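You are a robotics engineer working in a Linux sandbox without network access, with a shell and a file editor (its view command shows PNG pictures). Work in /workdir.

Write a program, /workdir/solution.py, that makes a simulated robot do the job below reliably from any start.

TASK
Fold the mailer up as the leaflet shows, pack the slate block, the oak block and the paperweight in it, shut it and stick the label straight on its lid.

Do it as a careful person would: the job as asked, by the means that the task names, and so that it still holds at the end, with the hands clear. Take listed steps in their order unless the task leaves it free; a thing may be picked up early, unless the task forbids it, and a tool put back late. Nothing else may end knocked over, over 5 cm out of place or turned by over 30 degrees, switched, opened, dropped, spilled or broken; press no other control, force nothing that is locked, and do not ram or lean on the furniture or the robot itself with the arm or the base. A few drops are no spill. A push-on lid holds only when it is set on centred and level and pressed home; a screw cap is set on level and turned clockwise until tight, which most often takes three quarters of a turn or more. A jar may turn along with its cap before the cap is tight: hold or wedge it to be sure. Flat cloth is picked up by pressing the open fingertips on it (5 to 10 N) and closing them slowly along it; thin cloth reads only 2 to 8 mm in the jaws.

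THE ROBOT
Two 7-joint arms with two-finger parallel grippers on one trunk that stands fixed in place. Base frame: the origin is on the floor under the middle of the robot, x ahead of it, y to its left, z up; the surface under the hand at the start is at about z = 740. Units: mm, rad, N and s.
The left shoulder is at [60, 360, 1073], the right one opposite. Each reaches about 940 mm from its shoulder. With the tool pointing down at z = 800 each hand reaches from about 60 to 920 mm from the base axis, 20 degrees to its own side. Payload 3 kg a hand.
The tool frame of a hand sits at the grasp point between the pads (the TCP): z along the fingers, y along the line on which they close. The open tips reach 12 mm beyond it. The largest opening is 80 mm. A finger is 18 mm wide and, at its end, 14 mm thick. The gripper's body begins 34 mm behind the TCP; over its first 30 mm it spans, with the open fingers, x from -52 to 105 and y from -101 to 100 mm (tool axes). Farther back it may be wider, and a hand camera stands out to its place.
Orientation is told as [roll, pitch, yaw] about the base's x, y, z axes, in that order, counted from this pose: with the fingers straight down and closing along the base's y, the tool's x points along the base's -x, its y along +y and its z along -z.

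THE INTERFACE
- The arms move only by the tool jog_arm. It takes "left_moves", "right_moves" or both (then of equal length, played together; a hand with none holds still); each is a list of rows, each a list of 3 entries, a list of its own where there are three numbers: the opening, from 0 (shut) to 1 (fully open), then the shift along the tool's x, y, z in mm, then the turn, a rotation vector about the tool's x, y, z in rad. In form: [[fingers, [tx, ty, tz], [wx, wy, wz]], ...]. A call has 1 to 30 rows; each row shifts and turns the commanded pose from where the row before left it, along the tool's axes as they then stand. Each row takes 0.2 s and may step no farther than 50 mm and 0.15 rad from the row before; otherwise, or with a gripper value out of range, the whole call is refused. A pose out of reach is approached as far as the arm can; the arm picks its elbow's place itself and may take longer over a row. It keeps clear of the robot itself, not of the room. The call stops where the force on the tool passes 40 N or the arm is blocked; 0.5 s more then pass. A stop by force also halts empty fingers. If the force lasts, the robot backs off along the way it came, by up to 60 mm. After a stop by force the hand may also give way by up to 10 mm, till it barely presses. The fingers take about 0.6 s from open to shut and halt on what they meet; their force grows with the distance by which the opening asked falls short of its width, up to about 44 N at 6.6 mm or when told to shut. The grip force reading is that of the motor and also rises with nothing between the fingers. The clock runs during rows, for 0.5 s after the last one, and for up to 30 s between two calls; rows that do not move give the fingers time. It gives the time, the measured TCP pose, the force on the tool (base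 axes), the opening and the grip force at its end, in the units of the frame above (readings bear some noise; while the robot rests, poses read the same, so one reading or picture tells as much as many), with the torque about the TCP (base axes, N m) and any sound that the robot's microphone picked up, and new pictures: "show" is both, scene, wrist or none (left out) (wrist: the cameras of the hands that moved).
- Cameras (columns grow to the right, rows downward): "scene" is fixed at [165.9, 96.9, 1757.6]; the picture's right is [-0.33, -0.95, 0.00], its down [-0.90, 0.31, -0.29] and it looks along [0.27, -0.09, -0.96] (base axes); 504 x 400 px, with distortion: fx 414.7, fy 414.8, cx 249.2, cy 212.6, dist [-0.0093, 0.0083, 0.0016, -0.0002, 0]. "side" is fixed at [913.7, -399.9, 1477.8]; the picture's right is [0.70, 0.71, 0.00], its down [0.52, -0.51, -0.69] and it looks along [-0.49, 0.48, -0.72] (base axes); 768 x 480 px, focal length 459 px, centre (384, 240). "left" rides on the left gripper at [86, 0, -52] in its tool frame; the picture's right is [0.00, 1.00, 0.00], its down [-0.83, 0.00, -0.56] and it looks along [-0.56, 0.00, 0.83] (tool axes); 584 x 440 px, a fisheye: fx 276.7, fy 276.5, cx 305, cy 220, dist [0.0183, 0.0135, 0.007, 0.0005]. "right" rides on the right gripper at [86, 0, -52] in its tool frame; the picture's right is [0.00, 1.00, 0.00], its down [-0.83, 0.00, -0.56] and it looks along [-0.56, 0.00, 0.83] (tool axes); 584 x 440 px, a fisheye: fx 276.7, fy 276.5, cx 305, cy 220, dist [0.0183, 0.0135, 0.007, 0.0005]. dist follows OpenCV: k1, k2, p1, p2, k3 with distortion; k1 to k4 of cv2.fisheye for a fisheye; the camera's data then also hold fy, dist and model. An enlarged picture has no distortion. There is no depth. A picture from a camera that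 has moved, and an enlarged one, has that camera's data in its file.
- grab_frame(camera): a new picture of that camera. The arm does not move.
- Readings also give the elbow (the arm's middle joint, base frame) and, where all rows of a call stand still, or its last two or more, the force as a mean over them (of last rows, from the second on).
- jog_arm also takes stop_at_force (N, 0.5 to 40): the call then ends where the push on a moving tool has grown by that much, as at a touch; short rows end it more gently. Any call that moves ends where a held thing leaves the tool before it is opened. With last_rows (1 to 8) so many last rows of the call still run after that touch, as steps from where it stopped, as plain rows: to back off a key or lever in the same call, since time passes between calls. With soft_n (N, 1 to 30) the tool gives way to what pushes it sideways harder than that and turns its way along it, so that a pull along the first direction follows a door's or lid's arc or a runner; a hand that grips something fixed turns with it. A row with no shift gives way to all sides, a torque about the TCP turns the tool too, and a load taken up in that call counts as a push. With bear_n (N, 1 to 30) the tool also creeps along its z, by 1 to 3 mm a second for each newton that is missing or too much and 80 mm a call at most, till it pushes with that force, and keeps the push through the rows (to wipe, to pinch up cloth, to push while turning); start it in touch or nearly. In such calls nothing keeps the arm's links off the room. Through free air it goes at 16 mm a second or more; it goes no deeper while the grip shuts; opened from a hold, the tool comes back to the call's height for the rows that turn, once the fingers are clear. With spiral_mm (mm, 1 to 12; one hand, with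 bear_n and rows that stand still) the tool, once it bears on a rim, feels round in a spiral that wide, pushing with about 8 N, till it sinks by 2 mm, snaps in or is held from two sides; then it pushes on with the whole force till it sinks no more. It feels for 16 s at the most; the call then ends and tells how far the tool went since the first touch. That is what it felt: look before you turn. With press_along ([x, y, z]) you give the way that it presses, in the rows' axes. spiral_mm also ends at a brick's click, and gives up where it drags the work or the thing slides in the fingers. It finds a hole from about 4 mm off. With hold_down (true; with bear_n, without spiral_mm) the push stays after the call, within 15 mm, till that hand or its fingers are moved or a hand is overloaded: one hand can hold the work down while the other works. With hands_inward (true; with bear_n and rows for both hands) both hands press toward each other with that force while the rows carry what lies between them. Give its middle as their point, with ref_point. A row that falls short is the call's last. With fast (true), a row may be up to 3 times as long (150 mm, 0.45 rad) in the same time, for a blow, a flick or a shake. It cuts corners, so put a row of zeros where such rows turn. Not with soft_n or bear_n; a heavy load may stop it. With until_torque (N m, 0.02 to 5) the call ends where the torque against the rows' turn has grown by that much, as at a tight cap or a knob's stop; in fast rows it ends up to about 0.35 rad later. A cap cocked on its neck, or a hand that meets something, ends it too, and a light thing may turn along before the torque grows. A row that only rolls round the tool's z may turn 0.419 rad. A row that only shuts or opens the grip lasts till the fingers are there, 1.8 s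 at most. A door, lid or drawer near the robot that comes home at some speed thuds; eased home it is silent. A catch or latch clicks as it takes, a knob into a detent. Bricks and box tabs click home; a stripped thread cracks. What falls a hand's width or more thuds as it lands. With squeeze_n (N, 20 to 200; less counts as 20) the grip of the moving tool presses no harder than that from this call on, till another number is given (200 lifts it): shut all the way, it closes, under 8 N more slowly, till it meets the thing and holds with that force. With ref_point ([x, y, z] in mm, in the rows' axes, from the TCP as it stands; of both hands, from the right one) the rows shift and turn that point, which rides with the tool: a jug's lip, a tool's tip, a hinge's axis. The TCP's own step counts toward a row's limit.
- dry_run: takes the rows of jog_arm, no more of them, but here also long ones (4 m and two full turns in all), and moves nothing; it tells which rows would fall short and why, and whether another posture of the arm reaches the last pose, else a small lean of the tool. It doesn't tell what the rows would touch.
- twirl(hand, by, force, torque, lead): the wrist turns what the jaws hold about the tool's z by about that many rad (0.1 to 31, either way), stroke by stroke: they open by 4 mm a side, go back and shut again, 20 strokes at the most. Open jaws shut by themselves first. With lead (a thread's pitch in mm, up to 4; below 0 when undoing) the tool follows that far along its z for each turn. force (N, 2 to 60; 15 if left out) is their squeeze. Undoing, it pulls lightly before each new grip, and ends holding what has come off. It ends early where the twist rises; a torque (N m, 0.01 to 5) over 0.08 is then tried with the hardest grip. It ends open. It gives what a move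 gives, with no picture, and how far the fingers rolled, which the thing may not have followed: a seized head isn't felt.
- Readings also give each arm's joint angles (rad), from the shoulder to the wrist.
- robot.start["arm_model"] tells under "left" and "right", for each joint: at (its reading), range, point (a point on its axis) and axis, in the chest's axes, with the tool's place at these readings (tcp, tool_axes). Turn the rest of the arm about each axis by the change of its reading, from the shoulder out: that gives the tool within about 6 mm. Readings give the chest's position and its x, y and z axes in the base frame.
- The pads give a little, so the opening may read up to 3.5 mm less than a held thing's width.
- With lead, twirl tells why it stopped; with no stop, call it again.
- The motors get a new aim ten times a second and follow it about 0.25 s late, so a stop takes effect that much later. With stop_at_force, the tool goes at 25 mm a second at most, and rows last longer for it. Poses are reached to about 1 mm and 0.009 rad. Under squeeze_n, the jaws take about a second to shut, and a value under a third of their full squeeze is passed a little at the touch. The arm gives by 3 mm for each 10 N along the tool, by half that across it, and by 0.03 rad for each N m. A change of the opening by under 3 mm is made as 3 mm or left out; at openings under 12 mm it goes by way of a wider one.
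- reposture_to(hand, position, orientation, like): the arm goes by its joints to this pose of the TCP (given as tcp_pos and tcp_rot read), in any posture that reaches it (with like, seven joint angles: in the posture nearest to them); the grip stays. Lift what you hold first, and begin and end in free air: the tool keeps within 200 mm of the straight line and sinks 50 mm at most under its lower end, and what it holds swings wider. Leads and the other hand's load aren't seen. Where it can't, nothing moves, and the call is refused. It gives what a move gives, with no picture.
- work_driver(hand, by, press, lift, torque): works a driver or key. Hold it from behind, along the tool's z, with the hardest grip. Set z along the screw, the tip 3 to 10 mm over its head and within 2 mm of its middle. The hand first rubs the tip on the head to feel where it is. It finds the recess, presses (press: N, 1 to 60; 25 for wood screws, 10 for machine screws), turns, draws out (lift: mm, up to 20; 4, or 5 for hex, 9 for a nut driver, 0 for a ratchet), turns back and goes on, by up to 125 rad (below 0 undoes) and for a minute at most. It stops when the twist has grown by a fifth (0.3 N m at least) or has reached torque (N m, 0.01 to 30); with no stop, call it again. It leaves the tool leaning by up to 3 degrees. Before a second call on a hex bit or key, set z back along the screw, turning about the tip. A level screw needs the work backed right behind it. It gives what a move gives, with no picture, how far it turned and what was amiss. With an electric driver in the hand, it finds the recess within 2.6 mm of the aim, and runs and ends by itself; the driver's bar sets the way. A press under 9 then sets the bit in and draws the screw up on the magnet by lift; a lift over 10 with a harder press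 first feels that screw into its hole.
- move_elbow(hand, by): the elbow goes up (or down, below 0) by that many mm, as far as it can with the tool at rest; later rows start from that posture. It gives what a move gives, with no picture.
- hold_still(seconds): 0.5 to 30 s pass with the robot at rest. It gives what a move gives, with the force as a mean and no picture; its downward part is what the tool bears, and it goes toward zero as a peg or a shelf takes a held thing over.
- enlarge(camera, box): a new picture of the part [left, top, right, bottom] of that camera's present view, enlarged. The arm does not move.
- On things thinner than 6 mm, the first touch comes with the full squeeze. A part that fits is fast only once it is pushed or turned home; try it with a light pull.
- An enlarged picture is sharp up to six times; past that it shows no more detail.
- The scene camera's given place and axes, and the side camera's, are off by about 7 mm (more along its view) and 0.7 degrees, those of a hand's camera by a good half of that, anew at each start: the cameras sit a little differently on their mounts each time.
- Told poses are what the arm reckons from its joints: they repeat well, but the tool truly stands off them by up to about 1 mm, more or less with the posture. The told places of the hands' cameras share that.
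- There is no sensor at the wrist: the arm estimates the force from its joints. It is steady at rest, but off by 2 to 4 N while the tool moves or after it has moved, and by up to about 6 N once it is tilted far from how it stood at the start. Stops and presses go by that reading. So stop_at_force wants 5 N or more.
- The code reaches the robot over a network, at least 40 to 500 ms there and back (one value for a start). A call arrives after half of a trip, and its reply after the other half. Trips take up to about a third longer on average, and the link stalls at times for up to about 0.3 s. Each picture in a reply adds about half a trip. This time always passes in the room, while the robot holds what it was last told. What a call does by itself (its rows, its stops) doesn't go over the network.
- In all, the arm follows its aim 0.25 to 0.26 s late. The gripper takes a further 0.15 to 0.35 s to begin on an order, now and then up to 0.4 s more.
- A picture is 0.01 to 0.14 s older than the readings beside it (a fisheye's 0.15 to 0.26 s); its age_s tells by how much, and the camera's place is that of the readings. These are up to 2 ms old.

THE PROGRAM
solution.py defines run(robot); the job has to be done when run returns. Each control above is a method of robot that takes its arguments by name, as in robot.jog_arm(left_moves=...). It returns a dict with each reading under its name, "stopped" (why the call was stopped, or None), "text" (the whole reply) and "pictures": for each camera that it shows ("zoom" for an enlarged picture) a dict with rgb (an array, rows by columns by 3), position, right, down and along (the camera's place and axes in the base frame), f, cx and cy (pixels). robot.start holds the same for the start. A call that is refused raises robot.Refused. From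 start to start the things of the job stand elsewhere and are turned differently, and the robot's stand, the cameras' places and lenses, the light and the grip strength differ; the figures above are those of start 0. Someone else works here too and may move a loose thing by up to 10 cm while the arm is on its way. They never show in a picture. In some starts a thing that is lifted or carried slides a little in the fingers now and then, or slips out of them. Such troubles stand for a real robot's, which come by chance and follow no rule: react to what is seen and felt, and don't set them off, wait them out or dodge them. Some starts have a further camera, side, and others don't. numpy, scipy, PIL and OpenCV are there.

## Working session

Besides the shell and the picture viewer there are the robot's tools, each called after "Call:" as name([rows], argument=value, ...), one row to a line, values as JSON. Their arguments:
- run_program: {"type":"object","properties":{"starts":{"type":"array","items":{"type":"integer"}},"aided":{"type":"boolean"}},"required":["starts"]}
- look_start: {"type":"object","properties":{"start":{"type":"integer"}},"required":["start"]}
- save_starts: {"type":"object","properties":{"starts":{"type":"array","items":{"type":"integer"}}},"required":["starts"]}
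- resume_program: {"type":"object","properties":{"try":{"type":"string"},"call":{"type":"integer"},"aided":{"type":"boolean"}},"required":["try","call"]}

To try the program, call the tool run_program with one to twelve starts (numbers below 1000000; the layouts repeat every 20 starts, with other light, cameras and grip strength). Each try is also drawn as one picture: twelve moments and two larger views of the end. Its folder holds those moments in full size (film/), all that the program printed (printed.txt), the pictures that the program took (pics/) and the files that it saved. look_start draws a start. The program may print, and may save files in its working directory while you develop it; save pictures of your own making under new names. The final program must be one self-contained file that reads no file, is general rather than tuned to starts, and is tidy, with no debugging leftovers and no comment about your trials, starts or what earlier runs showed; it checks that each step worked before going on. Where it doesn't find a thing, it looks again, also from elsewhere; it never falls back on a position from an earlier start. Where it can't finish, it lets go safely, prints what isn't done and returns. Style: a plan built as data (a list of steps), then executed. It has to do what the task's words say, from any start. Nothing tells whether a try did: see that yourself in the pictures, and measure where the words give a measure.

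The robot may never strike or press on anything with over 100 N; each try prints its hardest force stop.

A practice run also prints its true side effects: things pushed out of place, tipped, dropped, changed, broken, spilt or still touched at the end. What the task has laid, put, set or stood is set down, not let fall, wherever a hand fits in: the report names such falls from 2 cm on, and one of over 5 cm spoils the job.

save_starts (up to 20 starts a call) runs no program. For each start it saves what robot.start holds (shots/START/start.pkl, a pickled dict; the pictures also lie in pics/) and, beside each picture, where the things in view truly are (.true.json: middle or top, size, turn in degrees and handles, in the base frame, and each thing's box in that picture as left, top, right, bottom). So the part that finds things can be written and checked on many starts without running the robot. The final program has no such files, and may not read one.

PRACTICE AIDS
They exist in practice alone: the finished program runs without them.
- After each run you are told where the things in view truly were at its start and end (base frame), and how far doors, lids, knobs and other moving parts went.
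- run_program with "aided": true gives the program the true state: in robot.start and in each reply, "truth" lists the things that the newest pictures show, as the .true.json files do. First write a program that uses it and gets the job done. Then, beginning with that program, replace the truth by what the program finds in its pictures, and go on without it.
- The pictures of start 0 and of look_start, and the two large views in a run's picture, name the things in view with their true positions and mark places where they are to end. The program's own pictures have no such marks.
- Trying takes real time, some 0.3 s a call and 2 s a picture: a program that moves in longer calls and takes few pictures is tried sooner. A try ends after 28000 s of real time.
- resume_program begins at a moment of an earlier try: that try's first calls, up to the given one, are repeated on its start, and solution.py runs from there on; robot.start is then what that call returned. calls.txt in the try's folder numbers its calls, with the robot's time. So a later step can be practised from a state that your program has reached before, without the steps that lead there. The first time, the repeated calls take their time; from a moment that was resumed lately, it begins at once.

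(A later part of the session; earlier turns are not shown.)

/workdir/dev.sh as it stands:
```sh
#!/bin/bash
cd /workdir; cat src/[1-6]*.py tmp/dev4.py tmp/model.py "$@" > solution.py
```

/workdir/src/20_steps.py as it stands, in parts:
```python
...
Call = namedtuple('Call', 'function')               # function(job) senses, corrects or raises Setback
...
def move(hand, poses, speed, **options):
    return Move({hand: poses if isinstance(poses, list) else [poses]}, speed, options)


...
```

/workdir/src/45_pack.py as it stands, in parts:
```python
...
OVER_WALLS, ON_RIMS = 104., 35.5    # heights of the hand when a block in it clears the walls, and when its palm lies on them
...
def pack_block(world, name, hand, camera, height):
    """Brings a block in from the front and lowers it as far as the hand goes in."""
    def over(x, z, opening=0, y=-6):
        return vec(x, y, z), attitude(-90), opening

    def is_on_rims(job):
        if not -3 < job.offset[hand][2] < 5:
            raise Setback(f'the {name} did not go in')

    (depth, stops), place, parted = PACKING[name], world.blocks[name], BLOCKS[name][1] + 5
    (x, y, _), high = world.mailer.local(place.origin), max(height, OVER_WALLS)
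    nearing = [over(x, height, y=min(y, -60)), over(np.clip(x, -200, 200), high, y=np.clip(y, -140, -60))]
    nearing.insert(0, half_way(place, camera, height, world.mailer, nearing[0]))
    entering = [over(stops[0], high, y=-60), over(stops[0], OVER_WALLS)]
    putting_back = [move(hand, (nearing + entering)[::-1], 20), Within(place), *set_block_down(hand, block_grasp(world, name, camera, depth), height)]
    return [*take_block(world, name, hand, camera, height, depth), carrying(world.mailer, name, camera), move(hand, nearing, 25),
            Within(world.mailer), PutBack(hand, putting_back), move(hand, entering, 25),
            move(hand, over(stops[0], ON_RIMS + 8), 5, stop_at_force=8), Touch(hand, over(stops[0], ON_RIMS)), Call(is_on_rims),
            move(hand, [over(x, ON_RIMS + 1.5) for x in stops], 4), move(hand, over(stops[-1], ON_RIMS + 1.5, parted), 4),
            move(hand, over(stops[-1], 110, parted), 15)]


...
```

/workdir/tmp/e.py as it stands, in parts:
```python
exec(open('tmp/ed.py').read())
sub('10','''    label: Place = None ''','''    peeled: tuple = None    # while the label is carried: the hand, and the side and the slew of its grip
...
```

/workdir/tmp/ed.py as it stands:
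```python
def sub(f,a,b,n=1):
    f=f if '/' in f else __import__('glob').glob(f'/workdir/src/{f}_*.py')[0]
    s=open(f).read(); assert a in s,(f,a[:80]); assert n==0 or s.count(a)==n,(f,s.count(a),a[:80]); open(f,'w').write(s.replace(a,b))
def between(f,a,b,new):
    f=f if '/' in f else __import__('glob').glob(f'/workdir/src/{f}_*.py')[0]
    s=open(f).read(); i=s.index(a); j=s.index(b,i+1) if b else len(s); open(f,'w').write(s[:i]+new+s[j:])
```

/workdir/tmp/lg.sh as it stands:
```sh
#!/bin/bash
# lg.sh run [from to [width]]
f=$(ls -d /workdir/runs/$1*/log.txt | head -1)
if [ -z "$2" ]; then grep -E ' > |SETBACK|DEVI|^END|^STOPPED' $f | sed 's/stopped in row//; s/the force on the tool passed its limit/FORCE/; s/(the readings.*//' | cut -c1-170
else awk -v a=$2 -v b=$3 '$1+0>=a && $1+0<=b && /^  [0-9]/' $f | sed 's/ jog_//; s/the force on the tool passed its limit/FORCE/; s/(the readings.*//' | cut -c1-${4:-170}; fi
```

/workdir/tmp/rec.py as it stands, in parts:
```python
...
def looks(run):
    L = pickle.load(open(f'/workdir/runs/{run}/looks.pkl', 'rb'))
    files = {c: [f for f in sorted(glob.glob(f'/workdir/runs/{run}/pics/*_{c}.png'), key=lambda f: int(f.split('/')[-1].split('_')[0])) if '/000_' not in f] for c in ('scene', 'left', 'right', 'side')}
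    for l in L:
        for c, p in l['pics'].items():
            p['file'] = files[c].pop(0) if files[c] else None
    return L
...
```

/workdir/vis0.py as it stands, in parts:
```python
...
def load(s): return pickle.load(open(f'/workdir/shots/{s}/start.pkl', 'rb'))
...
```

```bash
cd /workdir; for f in runs/08[5-9]_*/log.txt runs/090_*/log.txt runs/106_*/log.txt; do awk -v r=$(echo $f | cut -d/ -f2) '/ > /{split($0,a," > "); split(a[2],b," m="); t=b[1]} /SETBACK/{s=$0; sub(/.*: /,"",s); if ($0 ~ /lost|where it was|shut to|not to be|feeder|not in the jaws|go in/) print r, "|", substr(t,1,40), "|", $5, substr(s,1,50)}' $f; done | uniq -c | cut -c1-150; ls -d runs/08[5-9]_* runs/090_* runs/106_* | wc -l
```

```text
      1 085_start2 | move the oak block aside ['(685,-245,0)' | 8M: the jaws lost what they held
      1 085_start5 | pack the slate block  r,0,140.0 | 6C: the right jaws shut to 0 mm
      1 088_start100 | pack the slate block  r,180,140.0 | 10M: the jaws lost what they held
      1 088_start100 | pack the oak block  r,180,300.0 | 12M: the jaws lost what they held
      1 088_start100 | pack the paperweight  r,180,140.0 | 15C: the paperweight did not go in
      1 088_start106 | move the slate block aside ['(705,-195,0 | 6C: the right jaws shut to 0 mm
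      1 088_start109 | pack the slate block  l,0,140.0 | 2C: the slate block is not where it was
      2 088_start109 | pack the slate block  l,0,300.0 | 2C: the slate block is not where it was
      2 088_start109 | pack the slate block  l,0,140.0 | 2C: the slate block is not where it was
      1 088_start111 | move the slate block aside ['(605,-145,0 | 6C: the right jaws shut to 0 mm
      3 088_start115 |  | label the label feeder is not to be seen
      1 088_start118 | pack the oak block  r,180,300.0 | 6C: the right jaws shut to 0 mm
      1 088_start119 | move the slate block aside ['(630,-225,0 | 8M: the jaws lost what they held
      1 088_start119 | raise the back wall  -1,r,l | 9M: the jaws lost what they held
      1 089_start100 | move the slate block aside ['(630,-220,0 | 6C: the right jaws shut to 0 mm
      1 089_start100 | lay the label on  1,r,l,18,0,25 | 10C: the label stayed on the feeder
      1 089_start115 | pack the paperweight  r,180,60.0 | 6C: the right jaws shut to 0 mm
      1 089_start116 | pack the oak block  r,180,60.0 | 6C: the right jaws shut to 0 mm
      1 090_start121 | pack the slate block  r,0,140.0 | 10M: the jaws lost what they held
      1 090_start121 | lay the label on  1,r,l,18,0,25 | 10C: the label stayed on the feeder
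      1 090_start123 | pack the slate block  r,0,140.0 | 8M: the jaws lost what they held
      1 090_start124 | move the slate block aside ['(580,-220,0 | 6C: the right jaws shut to 0 mm
      1 090_start124 | lay the label on  1,r,l,18,0,25 | 10C: the label stayed on the feeder
      1 090_start124 | lay the label on  1,r,l,18,0,45 | 2C: the label is not where it was
      1 090_start124 | lay the label on  1,r,l,18,0,45 | 7C: the left jaws shut to 9 mm
      1 090_start124 | lay the label on  1,r,l,18,-22,25 | 2C: the label is not where it was
      1 090_start130 | pack the paperweight  r,180,60.0 | 6C: the right jaws shut to 0 mm
      2 090_start133 | pack the slate block  r,180,60.0 | slate the slate block is not to be seen
      2 090_start133 | pack the oak block  r,180,140.0 | oak the oak block is not to be seen
      2 090_start133 | pack the paperweight  r,0,60.0 | paperweight the paperweight is not to be seen
      1 106_start145 | pack the oak block  r,180,60.0 | 10M: the jaws lost what they held
      1 106_start149 | pack the oak block  l,0,140.0 | 6C: the left jaws shut to 0 mm
48
```

```bash
cd /workdir; tmp/lg.sh 088_start100 | tail -16 | sed 's/\[F.*\] >/>/'; grep '   look' runs/088_start100/log.txt | tail -9 | cut -c1-220; ls runs/088_start100/film
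```

```text
377 t=686 (487,29,-90) > roll the left side in  -1,r,l m=25 (1r 0s)
413 t=753 (485,30,-90) > pack the slate block  r,180,140.0 m=16 (184r 14s)
   SETBACK call 421 step 10M: the jaws lost what they held
430 t=794 (485,30,-91) > move the slate block aside ['(430,-245,0)'] r,270,140.0 m=15 (25r 1s)
448 t=818 (486,30,-90) > pack the slate block  r,180,300.0 m=16 (35r 6s)
470 t=862 (486,31,-91) > pack the oak block  r,180,300.0 m=14 (26r 4s)
   SETBACK call 479 step 12M: the jaws lost what they held
488 t=899 (486,31,-91) > pack the paperweight  r,180,140.0 m=15 (17r 3s)
   SETBACK call 500 step 15C: the paperweight did not go in
   SETBACK call 501 step 1M:  19 (right hand): FORCE at 54 N 
510 t=946 (624,-71,-62) > move the paperweight aside ['(730,-245,0)'] r,270,140.0 m=24 (12r 1s)
529 t=973 (624,-71,-62) > move the paperweight aside ['(730,-245,0)'] r,270,140.0 m=25 (9r 0s)
548 t=1001 (624,-71,-62) > move the paperweight aside ['(730,-245,0)'] r,270,140.0 m=25 (9r 0s)
567 t=1028 (624,-71,-62) > move the paperweight aside ['(730,-245,0)'] r,270,140.0 m=25 (9r 0s)
586 t=1055 (624,-71,-62) > move the paperweight aside ['(730,-245,0)'] r,270,140.0 m=25 (9r 1s)
605 t=1082 (624,-71,-62) > move the paperweight aside ['(730,-245,0)'] r,270,140.0 m=25 (9r 0s)
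   look 23 {'s': '(430,-245,0)', 'o': '(706,-150,36)', 'p': '(730,-245,0)'} feeder (547,407,-72) filled 466 label None {'s': '(429,-246,-180)', 'o': '(707,-151,-143)', 'p': '(729,-245,-180)', 'l': '(548,406,-72)'}
   look 25 {'o': '(706,-150,36)', 'p': '(730,-245,0)'} feeder (547,407,-72) filled 3129 label None {'s': '(479,70,-180)', 'o': '(707,-151,-143)', 'p': '(729,-245,-180)', 'l': '(548,406,-72)'}
   look 27 {'p': '(730,-245,0)'} feeder (547,407,-72) filled 6007 label None {'s': '(479,70,179)', 'o': '(487,10,25)', 'p': '(729,-245,-180)', 'l': '(548,406,-72)'}
   look 29 {'p': '(742,-248,0)'} feeder (547,407,-72) filled 5659 label None {'s': '(594,-37,-152)', 'o': '(629,-89,49)', 'p': '(742,-248,179)', 'l': '(548,406,-72)'}
   look 31 {'p': '(730,-245,0)'} feeder (547,407,-72) filled 5664 label None {'s': '(594,-37,-152)', 'o': '(629,-89,49)', 'p': '(729,-246,-180)', 'l': '(548,406,-72)'}
   look 33 {'p': '(729,-245,-0)'} feeder (547,407,-72) filled 5636 label None {'s': '(594,-37,-152)', 'o': '(629,-89,49)', 'p': '(729,-244,-180)', 'l': '(548,406,-72)'}
   look 35 {'p': '(730,-245,0)'} feeder (547,407,-72) filled 5715 label None {'s': '(594,-37,-152)', 'o': '(629,-89,49)', 'p': '(730,-246,-180)', 'l': '(548,406,-72)'}
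   look 37 {'p': '(730,-245,0)'} feeder (547,407,-72) filled 5647 label None {'s': '(594,-37,-152)', 'o': '(629,-89,49)', 'p': '(730,-246,-180)', 'l': '(548,406,-72)'}
   look 39 {'p': '(729,-246,-0)'} feeder (547,407,-72) filled 5645 label None {'s': '(594,-37,-152)', 'o': '(629,-89,49)', 'p': '(729,-245,-180)', 'l': '(548,406,-72)'}
00_0s.png
01_49s.png
02_119s.png
03_182s.png
04_313s.png
05_453s.png
06_573s.png
07_681s.png
08_819s.png
09_946s.png
10_1055s.png
11_1082s.png
```

View /workdir/runs/088_start100/film.png

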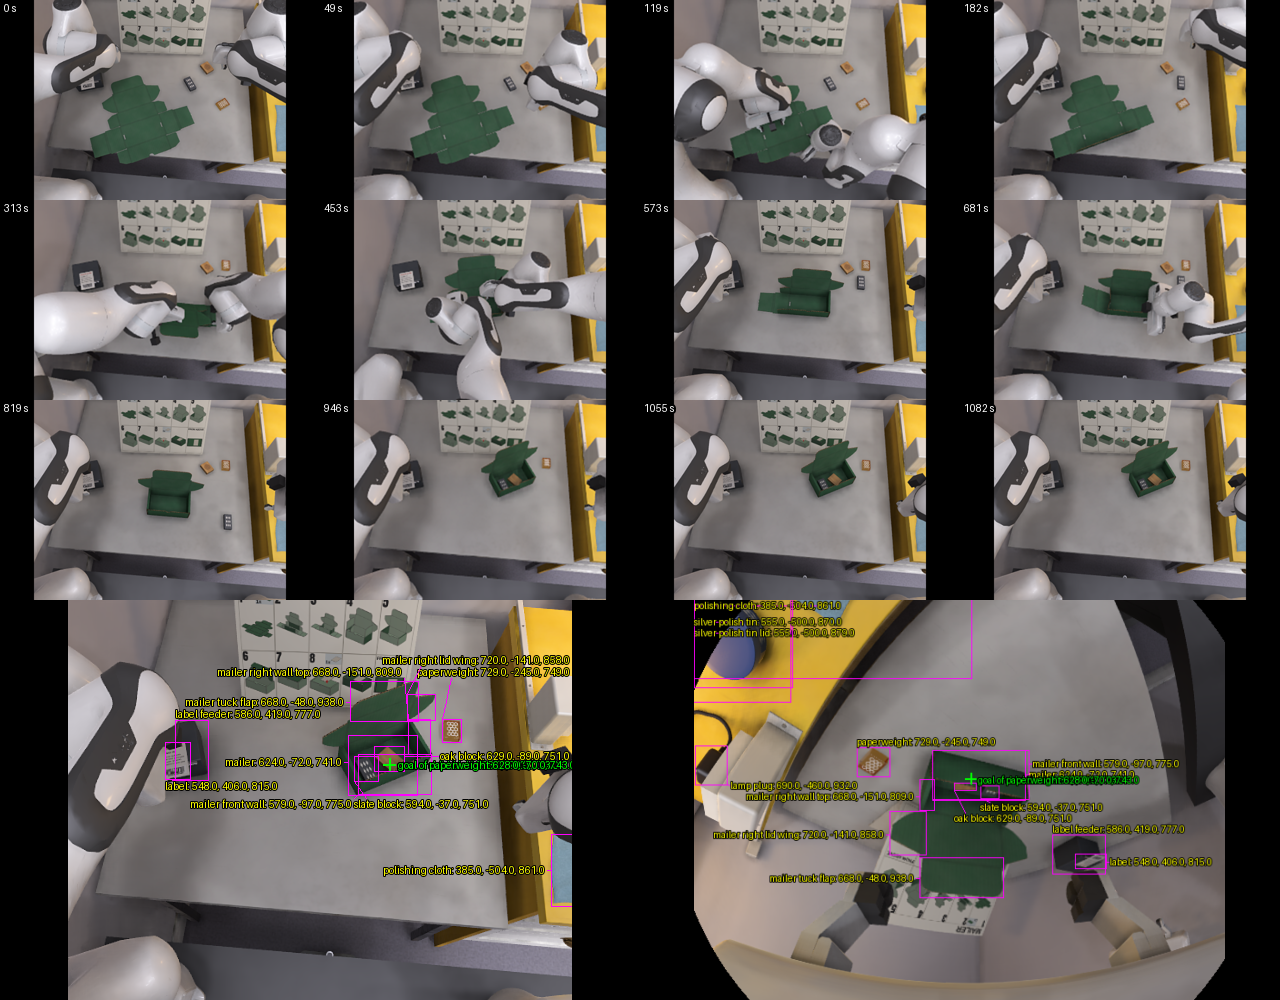

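```bash
cd /workdir; tmp/lg.sh 088_start100 476 502 190 | sed 's/\[[a-zA-Z=0-9 ]*\] m/m/'; python3 - <<'EOF'
import pickle
L=pickle.load(open('/workdir/runs/088_start100/looks.pkl','rb'))
for i in (27,29):
    print({n:(t['centre'],t['yaw'],t['tilt']) for n,t in L[i]['things'].items() if 'block' in n or 'paper' in n or n=='mailer'})
EOF
grep -h '1[45]T' runs/106_*/log.txt | grep -o '@\[[-0-9.,]*\]' | tr -d '@[]' | awk -F, '$3>30 && $3<50 {print $3}' | sort -n | tr '\n' ' '
```

```text
  476 5M t=878 m[486, 31, 741],-90,0 l[1,-1,1]w80 r[0,0,0]w43@[180.7,220.9,22.3]
  477 8M t=881 m[486, 31, 741],-90,0 l[0,0,1]w80 r[0,0,4]w43@[181.0,220.6,300.8]
  478 10M t=886 m[486, 31, 741],-90,0 l[0,-1,2]w80 r[2,1,2]w43@[17.5,-60.6,300.8]
  479 12M t=888 m[486, 31, 741],-90,0 l[1,-1,1]w80 r[1,-2,1]w0@[17.3,-34.4,162.8] NOTE heard: thud
  480 12M t=889 m[486, 31, 741],-90,0 l[1,-1,1]w80 r[1,-2,2]w8@[17.4,-34.3,162.6]
  481 12M t=890 m[486, 31, 741],-90,0 l[1,-1,2]w80 r[2,1,4]w8@[17.2,-34.7,223.0]
  482 12M t=892 m[486, 31, 741],-90,0 l[1,-1,1]w80 r[2,0,2]w8@[17.0,-34.7,300.1]
  483 1R repo t=894 m[486, 31, 741],-90,0 l[0,-1,1]w80 r[2,-2,2]w8
  484 1R repo t=897 m[486, 31, 741],-90,0 l[0,-1,0]w80 r[0,-2,2]w8
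  485 1R t=899 m[486, 31, 741],-90,0 l[0,-1,0]w80 r[0,-2,2]w80@[320.9,-56.0,320.1]
  489 1R repo t=911 m[486, 31, 741],-90,0 l[1,-1,1]w80 r[2,0,4]w80
  490 1R repo t=913 m[486, 31, 741],-90,0 l[1,-1,1]w80 r[0,1,-1]w80
  491 1R t=915 m[486, 31, 741],-90,0 l[0,0,1]w80 r[2,0,1]w64@[275.6,243.9,139.7]
  493 3M t=916 m[486, 31, 741],-90,0 l[0,-1,0]w80 r[1,1,2]w64@[274.2,242.7,47.7]
  494 4M t=918 m[486, 31, 741],-90,0 l[0,-1,1]w80 r[0,0,1]w64@[274.2,242.5,22.1]
  495 5M t=920 m[486, 31, 741],-90,0 l[0,-1,1]w80 r[-1,-1,1]w40@[274.4,242.5,22.2]
  496 8M t=922 m[486, 31, 741],-90,0 l[0,-1,0]w80 r[2,1,4]w40@[274.4,241.7,140.2]
  497 10M t=927 m[486, 31, 741],-90,0 l[0,0,1]w80 r[2,-1,4]w39@[34.1,-61.7,140.2]
  498 12M t=928 m[486, 31, 741],-90,0 l[0,0,0]w80 r[2,0,4]w39@[36.0,-7.0,104.8]
  499 13M t=930 m[486, 31, 741],-90,0 l[0,0,1]w80 r[0,-2,-2]w39@[34.9,-6.7,45.3]
  500 14T t=931 m[486, 31, 741],-90,0 l[0,0,1]w80 r[0,0,2]w39@[34.9,-6.5,45.4]
  501 1M t=936 m[625, -73, 742],-61,0 l[0,-1,1]w80 r[2,-2,-3]w39@[204.4,20.4,102.1]
  502 1M t=937 m[624, -72, 741],-61,0 l[-1,-1,0]w80 r[0,0,1]w47@[209.7,17.9,101.3]
{'mailer': ([486.0, 31.0, 741.0], -90.0, 0), 'slate block': ([479.0, 70.0, 751.0], 179.0, 0), 'oak block': ([487.0, 10.0, 751.0], 25.0, 180), 'paperweight': ([729.0, -245.0, 749.0], -180.0, 0)}
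{'mailer': ([624.0, -72.0, 741.0], -61.0, 0), 'slate block': ([594.0, -37.0, 751.0], -152.0, 0), 'oak block': ([629.0, -89.0, 751.0], 49.0, 180), 'paperweight': ([742.0, -248.0, 749.0], 179.0, 0)}
35.3 35.3 35.3 35.5 35.5 35.7 35.7 35.7 35.7 35.8 35.8 35.8 35.8 35.8 35.8 35.8 35.8 35.9 35.9 35.9 35.9 35.9 36.0 36.2 36.2 36.2 36.2 36.2 36.4 36.5 36.5 36.6 36.8 36.8 36.9 36.9 
```

```bash
cd /workdir; cat > tmp/p1.py <<'EOF'
exec(open('tmp/ed.py').read())
sub('45', """    def is_on_rims(job):
        if not -3 < job.offset[hand][2] < 5:
""", """    def is_inside(job):
        \"\"\"The palm lies on the rims or, a little higher, the block on one that lies askew.\"\"\"
        if not -3 < job.offset[hand][2] < 16:
""")
sub('45', "Call(is_on_rims)", "Call(is_inside)")
EOF
python3 tmp/p1.py; python3 -c "
import pickle; print(pickle.load(open('/workdir/runs/088_start100/w488.pkl','rb'))['world'].keys())"; python3 tmp/mk.py 088_start100 488 "STOP='shut the lid'"
```

```text
dict_keys(['mailer', 'angles', 'blocks', 'feeder', 'edge', 'bench', 'leaflet', 'latched', 'filled', 'peeled', 'label', 'pressed'])
```

Call:
resume_program(try="088_start100", call=488, aided=true)

```text
start 100: the program ran to its end; ended at 1216 s after 164 calls; force stops 0; side effects: gift oak was dropped, not set down; oak block was let fall 16 cm into its place; picture: runs/108_start100/film.png
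truly, at the start (base frame, mm): mailer middle [357.0, 135.0, 741.0], turned -65.0 degrees; slate block middle [608.0, -68.0, 748.0], turned -150.0 degrees; mailer inside top [360.0, 136.0, 743.0], turned -65.0 degrees; oak block middle [707.0, -151.0, 748.0], turned -143.0 degrees; paperweight middle [514.0, -224.0, 749.0], turned -55.0 degrees; label middle [548.0, 406.0, 815.0], turned -72.0 degrees; label feeder middle [586.0, 419.0, 777.0], turned -72.0 degrees; mailer left lid wing middle [465.0, 301.0, 741.0], turned to 0.0 degrees (shut 90.0, open 0.0); mailer tuck flap middle [582.0, 238.0, 741.0], turned to -0.0 degrees (shut 90.0, open 0.0); mailer lid middle [510.0, 205.0, 741.0], turned to -0.0 degrees (shut 90.0, open 0.0); mailer left back ear middle [386.0, 272.0, 741.0], turned to 0.0 degrees (shut 90.0, open 0.0); mailer back wall middle [434.0, 170.0, 741.0], turned to -0.0 degrees (shut 90.0, open 0.0); silver polish tin lid middle [555.0, -500.0, 879.0], turned -90.0 degrees; mailer right lid wing middle [554.0, 107.0, 741.0], turned to 0.0 degrees (shut 90.0, open 0.0); mailer right inner wall middle [439.0, -47.0, 741.0], turned to -0.0 degrees (shut 90.0, open 0.0); silver polish tin middle [555.0, -500.0, 870.0], turned -90.0 degrees
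truly, at the end (base frame, mm): mailer middle [475.0, 34.0, 741.0], turned -88.0 degrees; slate block middle [468.0, 73.0, 751.0], turned -178.0 degrees; mailer inside top [479.0, 34.0, 743.0], turned -88.0 degrees; oak block middle [487.0, 12.0, 751.0], turned 28.0 degrees; paperweight middle [474.0, 1.0, 768.0], turned 176.0 degrees; label middle [548.0, 406.0, 815.0], turned -72.0 degrees; polishing cloth middle [385.0, -504.0, 861.0], its own corners [[286.0, -397.0, 861.0], [275.0, -591.0, 861.0], [472.0, -604.0, 862.0], [483.0, -410.0, 862.0]], 100% lying open; silver polish tin lid middle [555.0, -500.0, 879.0], turned -90.0 degrees; silver polish tin middle [555.0, -500.0, 870.0], turned -90.0 degrees; mailer left wall top middle [472.0, 124.0, 808.0], turned to 93.5 degrees (shut 90.0, open 0.0); label feeder middle [586.0, 419.0, 777.0], turned -72.0 degrees; mailer left outer wall middle [472.0, 127.0, 775.0], turned to 89.6 degrees (shut 90.0, open 0.0); mailer right wall top middle [478.0, -56.0, 808.0], turned to 93.4 degrees (shut 90.0, open 0.0); mailer left lid wing middle [474.0, 117.0, 782.0], turned to 88.4 degrees (shut 90.0, open 0.0); mailer left front ear middle [443.0, 123.0, 774.0], turned to 89.5 degrees (shut 90.0, open 0.0); mailer left inner wall middle [472.0, 121.0, 775.0], turned to 86.5 degrees (shut 90.0, open 0.0)
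truly, parts that move: mailer left lid wing turns from 90 (shut) to 0 (open) degrees: 0 at the start, -5.5 to 91.7 on the way, 88.4 at the end; mailer tuck flap turns from 90 (shut) to 0 (open) degrees: -0 at the start, -0.4 to 114.2 on the way, 88.1 at the end; mailer lid turns from 90 (shut) to 0 (open) degrees: -0 at the start, -5.5 to 91.5 on the way, 91.5 at the end; mailer left back ear turns from 90 (shut) to 0 (open) degrees: 0 at the start, -1.1 to 161.3 on the way, 89.4 at the end; mailer back wall turns from 90 (shut) to 0 (open) degrees: -0 at the start, -0.2 to 91.1 on the way, 91.1 at the end; mailer right lid wing turns from 90 (shut) to 0 (open) degrees: 0 at the start, -1.3 to 92.7 on the way, 88.1 at the end; mailer right inner wall turns from 90 (shut) to 0 (open) degrees: -0 at the start, -0 to 112 on the way, 87 at the end; mailer right wall top turns from 90 (shut) to 0 (open) degrees: -0 at the start, -0.6 to 95 on the way, 93.4 at the end
488 t=899 (486,31,-91) [F=89 B=89 rI=90 lI=90] > pack the paperweight  r,180,60.0 m=14 (149r 9s)
510 t=942 (486,31,-91) [F=89 B=89 rI=90 lI=90] > crease the tuck  1,r,l m=25 (16r 4s)
537 t=1000 (487,31,-91) [F=89 B=89 K=42 rI=90 lI=90] > crease the lid  1,l m=25 (14r 4s)
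554 t=1040 (489,32,-91) [F=89 B=89 L=36 K=43 rI=90 lI=90] > crease the left wing  -1,r,l m=25 (1r 0s)
578 t=1086 (488,32,-91) [F=89 B=89 L=25 K=45 rI=90 lI=90 lLw=37] > crease the right wing  1,l,r m=25 (1r 0s)
600 t=1127 (489,32,-91) [F=89 B=89 L=26 K=45 rI=90 rLw=41 lI=90 lLw=37] > put the wings in  1,l,r m=25 (1r 0s)
614 t=1155 (483,32,-91) [F=89 B=89 L=41 K=43 rI=90 rLw=88 lI=90 lLw=88] > shut the lid  -1,r,l m=25 (1r 0s)
```

```bash
cd /workdir; cat > tmp/p1.py <<'EOF'
exec(open('tmp/ed.py').read())
sub('45', "nearing = [over(x, height, y=min(y, -60)), over(np.clip(x, -200, 200), high, y=np.clip(y, -140, -60))]",
          "nearing = [over(x, height, y=min(y, -70)), over(np.clip(x, -200, 200), high, y=np.clip(y, -140, -70))]")
sub('45', "entering = [over(stops[0], high, y=-60), over(stops[0], OVER_WALLS)]",
          "entering = [over(stops[0], high, y=-70), over(stops[0], OVER_WALLS, y=-70), over(stops[0], OVER_WALLS)]")
sub('45', "move(hand, entering, 25),", "move(hand, [*entering, over(stops[0], 68)], 20),")
EOF
python3 tmp/p1.py; sed -n '/^def pack_block/,/^LABEL_PADS/p' src/45_pack.py; tmp/lg.sh 106_start154 | sed 's/\[F.*\] >/>/' | sed -n '13,19p'; python3 tmp/mk.py 106_start154 359 "STOP='pack the paperweight'"
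```

```text
def pack_block(world, name, hand, camera, height):
    """Brings a block in from the front and lowers it as far as the hand goes in."""
    def over(x, z, opening=0, y=-6):
        return vec(x, y, z), attitude(-90), opening

    def is_inside(job):
        """The palm lies on the rims or, a little higher, the block on one that lies askew."""
        if not -3 < job.offset[hand][2] < 16:
            raise Setback(f'the {name} did not go in')

    (depth, stops), place, parted = PACKING[name], world.blocks[name], BLOCKS[name][1] + 5
    (x, y, _), high = world.mailer.local(place.origin), max(height, OVER_WALLS)
    nearing = [over(x, height, y=min(y, -70)), over(np.clip(x, -200, 200), high, y=np.clip(y, -140, -70))]
    nearing.insert(0, half_way(place, camera, height, world.mailer, nearing[0]))
    entering = [over(stops[0], high, y=-70), over(stops[0], OVER_WALLS, y=-70), over(stops[0], OVER_WALLS)]
    putting_back = [move(hand, (nearing + entering)[::-1], 20), Within(place), *set_block_down(hand, block_grasp(world, name, camera, depth), height)]
    return [*take_block(world, name, hand, camera, height, depth), carrying(world.mailer, name, camera), move(hand, nearing, 25),
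            Within(world.mailer), PutBack(hand, putting_back), move(hand, [*entering, over(stops[0], 68)], 20),
            move(hand, over(stops[0], ON_RIMS + 8), 5, stop_at_force=8), Touch(hand, over(stops[0], ON_RIMS)), Call(is_inside),
            move(hand, [over(x, ON_RIMS + 1.5) for x in stops], 4), move(hand, over(stops[-1], ON_RIMS + 1.5, parted), 4),
            move(hand, over(stops[-1], 110, parted), 15)]


LABEL_PADS = rot(X, 45) @ attitude(0)
359 t=882 (492,48,-102) > pack the slate block  r,0,300.0 m=4 (1358r 152s)
382 t=966 (492,49,-103) > pack the oak block  r,180,140.0 m=5 (936r 96s)
405 t=1046 (492,50,-103) > slide the mailer (490,80,-102) -1,r m=25 (1201r 91s)
423 t=1111 (490,80,-102) > pack the paperweight  l,0,300.0 m=3 (24r 2s)
445 t=1168 (490,80,-102) > crease the tuck  1,r,l m=25 (10r 3s)
475 t=1248 (491,80,-102) > crease the lid  1,l m=25 (14r 5s)
493 t=1300 (493,79,-102) > crease the left wing  -1,r,l m=17 (1r 0s)
```

Call:
resume_program(try="106_start154", call=359, aided=true)

```text
start 154: the program ran to its end; ended at 1166 s after 84 calls; force stops 0; side effects: none; picture: runs/109_start154/film.png
truly, at the start (base frame, mm): mailer middle [364.0, 50.0, 741.0], turned -78.0 degrees; slate block middle [692.0, -154.0, 748.0], turned 94.0 degrees; mailer inside top [368.0, 51.0, 743.0], turned -78.0 degrees; oak block middle [603.0, -119.0, 748.0], turned -155.0 degrees; paperweight middle [684.0, 31.0, 749.0], turned 82.0 degrees; label middle [430.0, 490.0, 815.0], turned -124.0 degrees; mailer left lid wing middle [505.0, 190.0, 741.0], turned to 0.0 degrees (shut 90.0, open 0.0); lamp plug middle [690.0, -410.0, 932.0], turned 0.0 degrees; mailer left back ear middle [422.0, 178.0, 741.0], turned to 0.0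 degrees (shut 90.0, open 0.0); silver polish tin lid middle [555.0, -450.0, 879.0], turned -90.0 degrees; silver polish tin middle [555.0, -450.0, 870.0], turned -90.0 degrees; mailer lid middle [529.0, 86.0, 741.0], turned to -0.0 degrees (shut 90.0, open 0.0); mailer left wall top middle [329.0, 210.0, 741.0], turned to -0.0 degrees (shut 90.0, open 0.0); mailer left outer wall middle [337.0, 174.0, 741.0], turned to -0.0 degrees (shut 90.0, open 0.0); mailer left inner wall middle [322.0, 246.0, 741.0], turned to -0.0 degrees (shut 90.0, open 0.0); mailer back wall middle [447.0, 68.0, 741.0], turned to -0.0 degrees (shut 90.0, open 0.0)
truly, at the end (base frame, mm): mailer middle [490.0, 80.0, 741.0], turned -102.0 degrees; slate block middle [492.0, 131.0, 751.0], turned 168.0 degrees; mailer inside top [494.0, 79.0, 743.0], turned -102.0 degrees; oak block middle [484.0, 93.0, 751.0], turned 168.0 degrees; paperweight middle [476.0, 47.0, 752.0], turned -12.0 degrees; label middle [430.0, 490.0, 815.0], turned -124.0 degrees; polishing cloth middle [385.0, -454.0, 861.0], its own corners [[286.0, -347.0, 861.0], [275.0, -541.0, 861.0], [472.0, -554.0, 862.0], [483.0, -360.0, 862.0]], 100% lying open; silver polish tin lid middle [555.0, -450.0, 879.0], turned -90.0 degrees; silver polish tin middle [555.0, -450.0, 870.0], turned -90.0 degrees; mailer left lid wing middle [562.0, 173.0, 858.0], turned to -0.0 degrees (shut 90.0, open 0.0); mailer tuck flap middle [538.0, 69.0, 938.0], turned to 0.5 degrees (shut 90.0, open 0.0); mailer left wall top middle [508.0, 168.0, 809.0], turned to 87.4 degrees (shut 90.0, open 0.0); lamp plug middle [690.0, -410.0, 932.0], turned 0.0 degrees; label feeder middle [463.0, 468.0, 777.0], turned -124.0 degrees; mailer left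 front ear middle [480.0, 174.0, 774.0], turned to 89.5 degrees (shut 90.0, open 0.0); mailer left outer wall middle [509.0, 171.0, 775.0], turned to 89.6 degrees (shut 90.0, open 0.0)
truly, parts that move: mailer left lid wing turns from 90 (shut) to 0 (open) degrees: 0 at the start, 0 to 0 on the way, -0 at the end; mailer left back ear turns from 90 (shut) to 0 (open) degrees: 0 at the start, -1.1 to 160.8 on the way, 89.5 at the end; mailer lid turns from 90 (shut) to 0 (open) degrees: -0 at the start, -0 to 15.1 on the way, 1.7 at the end; mailer left wall top turns from 90 (shut) to 0 (open) degrees: -0 at the start, -0.2 to 99 on the way, 87.4 at the end; mailer left outer wall turns from 90 (shut) to 0 (open) degrees: -0 at the start, -0.5 to 90.5 on the way, 89.6 at the end; mailer left inner wall turns from 90 (shut) to 0 (open) degrees: -0 at the start, -0.2 to 107.8 on the way, 91.9 at the end; mailer back wall turns from 90 (shut) to 0 (open) degrees: -0 at the start, -0.2 to 90.4 on the way, 89.5 at the end; mailer right inner wall turns from 90 (shut) to 0 (open) degrees: -0 at the start, -0 to 111 on the way, 90.5 at the end
359 t=884 (492,48,-102) [F=89 B=89 rI=90 lI=90] > pack the slate block  r,0,300.0 m=4 (1700r 125s)
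382 t=966 (492,50,-103) [F=89 B=89 L=3 rI=90 lI=90] > pack the oak block  r,180,140.0 m=6 (958r 83s)
405 t=1047 (492,49,-103) [F=89 B=89 L=3 rI=90 lI=90] > slide the mailer (490,80,-102) 1,l m=25 (1194r 91s)
419 t=1102 (489,80,-102) [F=89 B=89 L=3 rI=90 lI=90] > pack the paperweight  l,180,300.0 m=3 (13r 1s)
```

```bash
cd /workdir; tmp/lg.sh 109 366 376 200 | sed 's/ F=[0-9]* / /'; tmp/lg.sh 109 390 398 200; tmp/lg.sh 109 428 435 200
```

```text
  366 4M t=930 [B=89 rI=90] m[492, 48, 741],-103,0 l[1,-2,-1]w80 r[0,-2,-4]w58@[153.2,240.7,17.4]
  367 5M t=932 [B=89 rI=90] m[492, 48, 741],-103,0 l[1,-2,-1]w80 r[0,-2,-3]w34@[153.2,240.7,17.6]
  368 8M t=937 [lT=87 rT=89 lFe=89 rBe=89] m[492, 48, 741],-103,0 l[3,0,0]w80 r[-3,-2,0]w34@[153.2,240.7,300.5]
  369 10M t=941 [rI=90 F=89] m[492, 48, 741],-103,0 l[3,0,0]w80 r[-3,-1,1]w34@[154.9,-69.3,300.3]
  370 13M t=947 [lI=92 B=89 rT=89] m[492, 48, 741],-103,0 l[2,0,0]w80 r[-2,-1,-1]w34@[-38.3,-6.5,68.1]
  371 14M t=949 [lI=92 B=89 rI=90] m[492, 48, 741],-103,0 l[2,0,0]w80 r[-1,-4,-2]w34@[-38.9,-7.0,44.0]
  372 15T t=951 [lI=92 B=89 rI=90] m[492, 49, 742],-103,0 l[2,0,-1]w80 r[0,-3,-3]w34@[-38.3,-6.5,35.5]
  373 17M t=953 [lI=92 B=89 rI=90] m[492, 49, 741],-103,0 l[2,0,-1]w80 r[-1,-3,-1]w34@[-37.4,-6.4,36.7]
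  374 18M t=954 [lI=92 B=89 rI=90] m[492, 49, 741],-103,0 l[2,0,-1]w80 r[-1,-3,-2]w38@[-37.4,-6.5,37.4]
  375 19M t=957 [lI=92 B=89] m[492, 49, 741],-103,0 l[2,0,-1]w80 r[-1,-2,0]w38@[-37.7,-5.9,110.3]
  376 22R t=959 [rT=89 lI=92 F=89] m[492, 49, 741],-103,0 l[2,-1,0]w80 r[-1,-2,-2]w38@[-39.3,-5.4,300.8]
  390 8M t=1016 [rI=90] m[492, 49, 741],-103,0 l[3,2,0]w80 r[-3,-2,0]w43@[211.5,167.6,139.3]
  391 10M t=1020 [rI=90 F=89 B=89] m[492, 49, 741],-103,0 l[4,-1,-1]w80 r[-2,-2,0]w43@[199.1,-68.2,140.3]
  392 13M t=1024 [F=89 B=89 rI=90 lI=92] m[492, 49, 741],-103,0 l[2,0,0]w80 r[0,-2,-1]w43@[17.1,-5.7,68.3]
  393 14M t=1026 [F=89 B=89 rI=90 lI=92] m[492, 49, 741],-103,0 l[2,0,0]w80 r[-1,-2,-2]w43@[17.5,-5.8,43.9]
  394 15T t=1029 [F=89 B=89 rI=90 lI=92] m[492, 49, 741],-103,0 l[2,-1,0]w80 r[-2,-2,-3]w43@[17.0,-5.3,35.4]
  395 17M t=1032 [F=89 B=89 lI=92 rI=90] m[492, 49, 741],-103,0 l[2,-1,0]w80 r[0,0,-2]w43@[-12.2,-7.1,36.8]
  396 18M t=1033 [F=89 B=89 lI=92 rI=90] m[492, 49, 741],-103,0 l[2,-1,0]w80 r[0,0,-2]w49@[-12.2,-6.8,36.9]
  397 19M t=1036 [F=89 B=89 lI=92 rT=89] m[492, 49, 741],-103,0 l[2,0,0]w80 r[1,-2,-2]w49@[-11.1,-7.1,109.3]
  398 22R t=1038 [rT=89 F=89 B=89 lI=92] m[492, 49, 741],-103,0 l[1,1,0]w80 r[-3,-1,-2]w49@[-10.0,-6.6,300.3]
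  428 8M t=1134 [B=90] m[490, 80, 741],-102,0 l[1,0,2]w40@[6.3,200.0,300.0] r[-1,-2,-2]w80
  429 10M t=1138 [rT=89 lT=87 F=89] m[490, 80, 741],-102,0 l[1,0,2]w40@[6.9,-70.0,299.8] r[-1,-3,-2]w80
  430 13M t=1143 [rI=90 F=89 B=90 lT=87] m[490, 80, 741],-102,0 l[0,0,-1]w40@[36.3,-6.1,67.5] r[-2,-2,-2]w80
  431 14M t=1145 [rI=90 F=89 B=90 lI=92] m[490, 80, 741],-102,0 l[2,0,1]w40@[36.3,-6.5,43.2] r[-2,-2,-2]w80
  432 15T t=1147 [rI=90 F=89 B=90 lI=92] m[490, 80, 741],-102,0 l[2,-1,1]w40@[36.9,-6.9,35.6] r[-2,-2,-2]w80
  433 17M t=1148 [rI=90 F=89 B=90 lI=92] m[490, 80, 741],-102,0 l[2,0,2]w40@[35.1,-6.4,36.6] r[-2,-2,-2]w80
  434 18M t=1150 [rI=90 F=89 B=90 lI=92] m[490, 80, 741],-102,0 l[3,0,1]w45@[35.3,-6.2,37.1] r[-2,-2,-2]w80
  435 19M t=1153 [rI=90 F=89 B=90] m[490, 80, 741],-102,0 l[3,1,1]w45@[36.0,-6.6,110.1] r[-1,-3,-2]w80
```

```bash
cd /workdir && cat final.sh && ./final.sh && wc solution.py && python3 -m py_compile solution.py && (python3 -m pyflakes solution.py 2>&1 | head); grep -n -i -E "truth|debug|trial|start [0-9]|run [0-9]|open\(|imwrite|pickle" solution.py | head
```

```text
#!/bin/bash
cd /workdir; cat src/[1-6]*.py > solution.py
  2144  13934 115364 solution.py
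python3.13: No module named pyflakes
```

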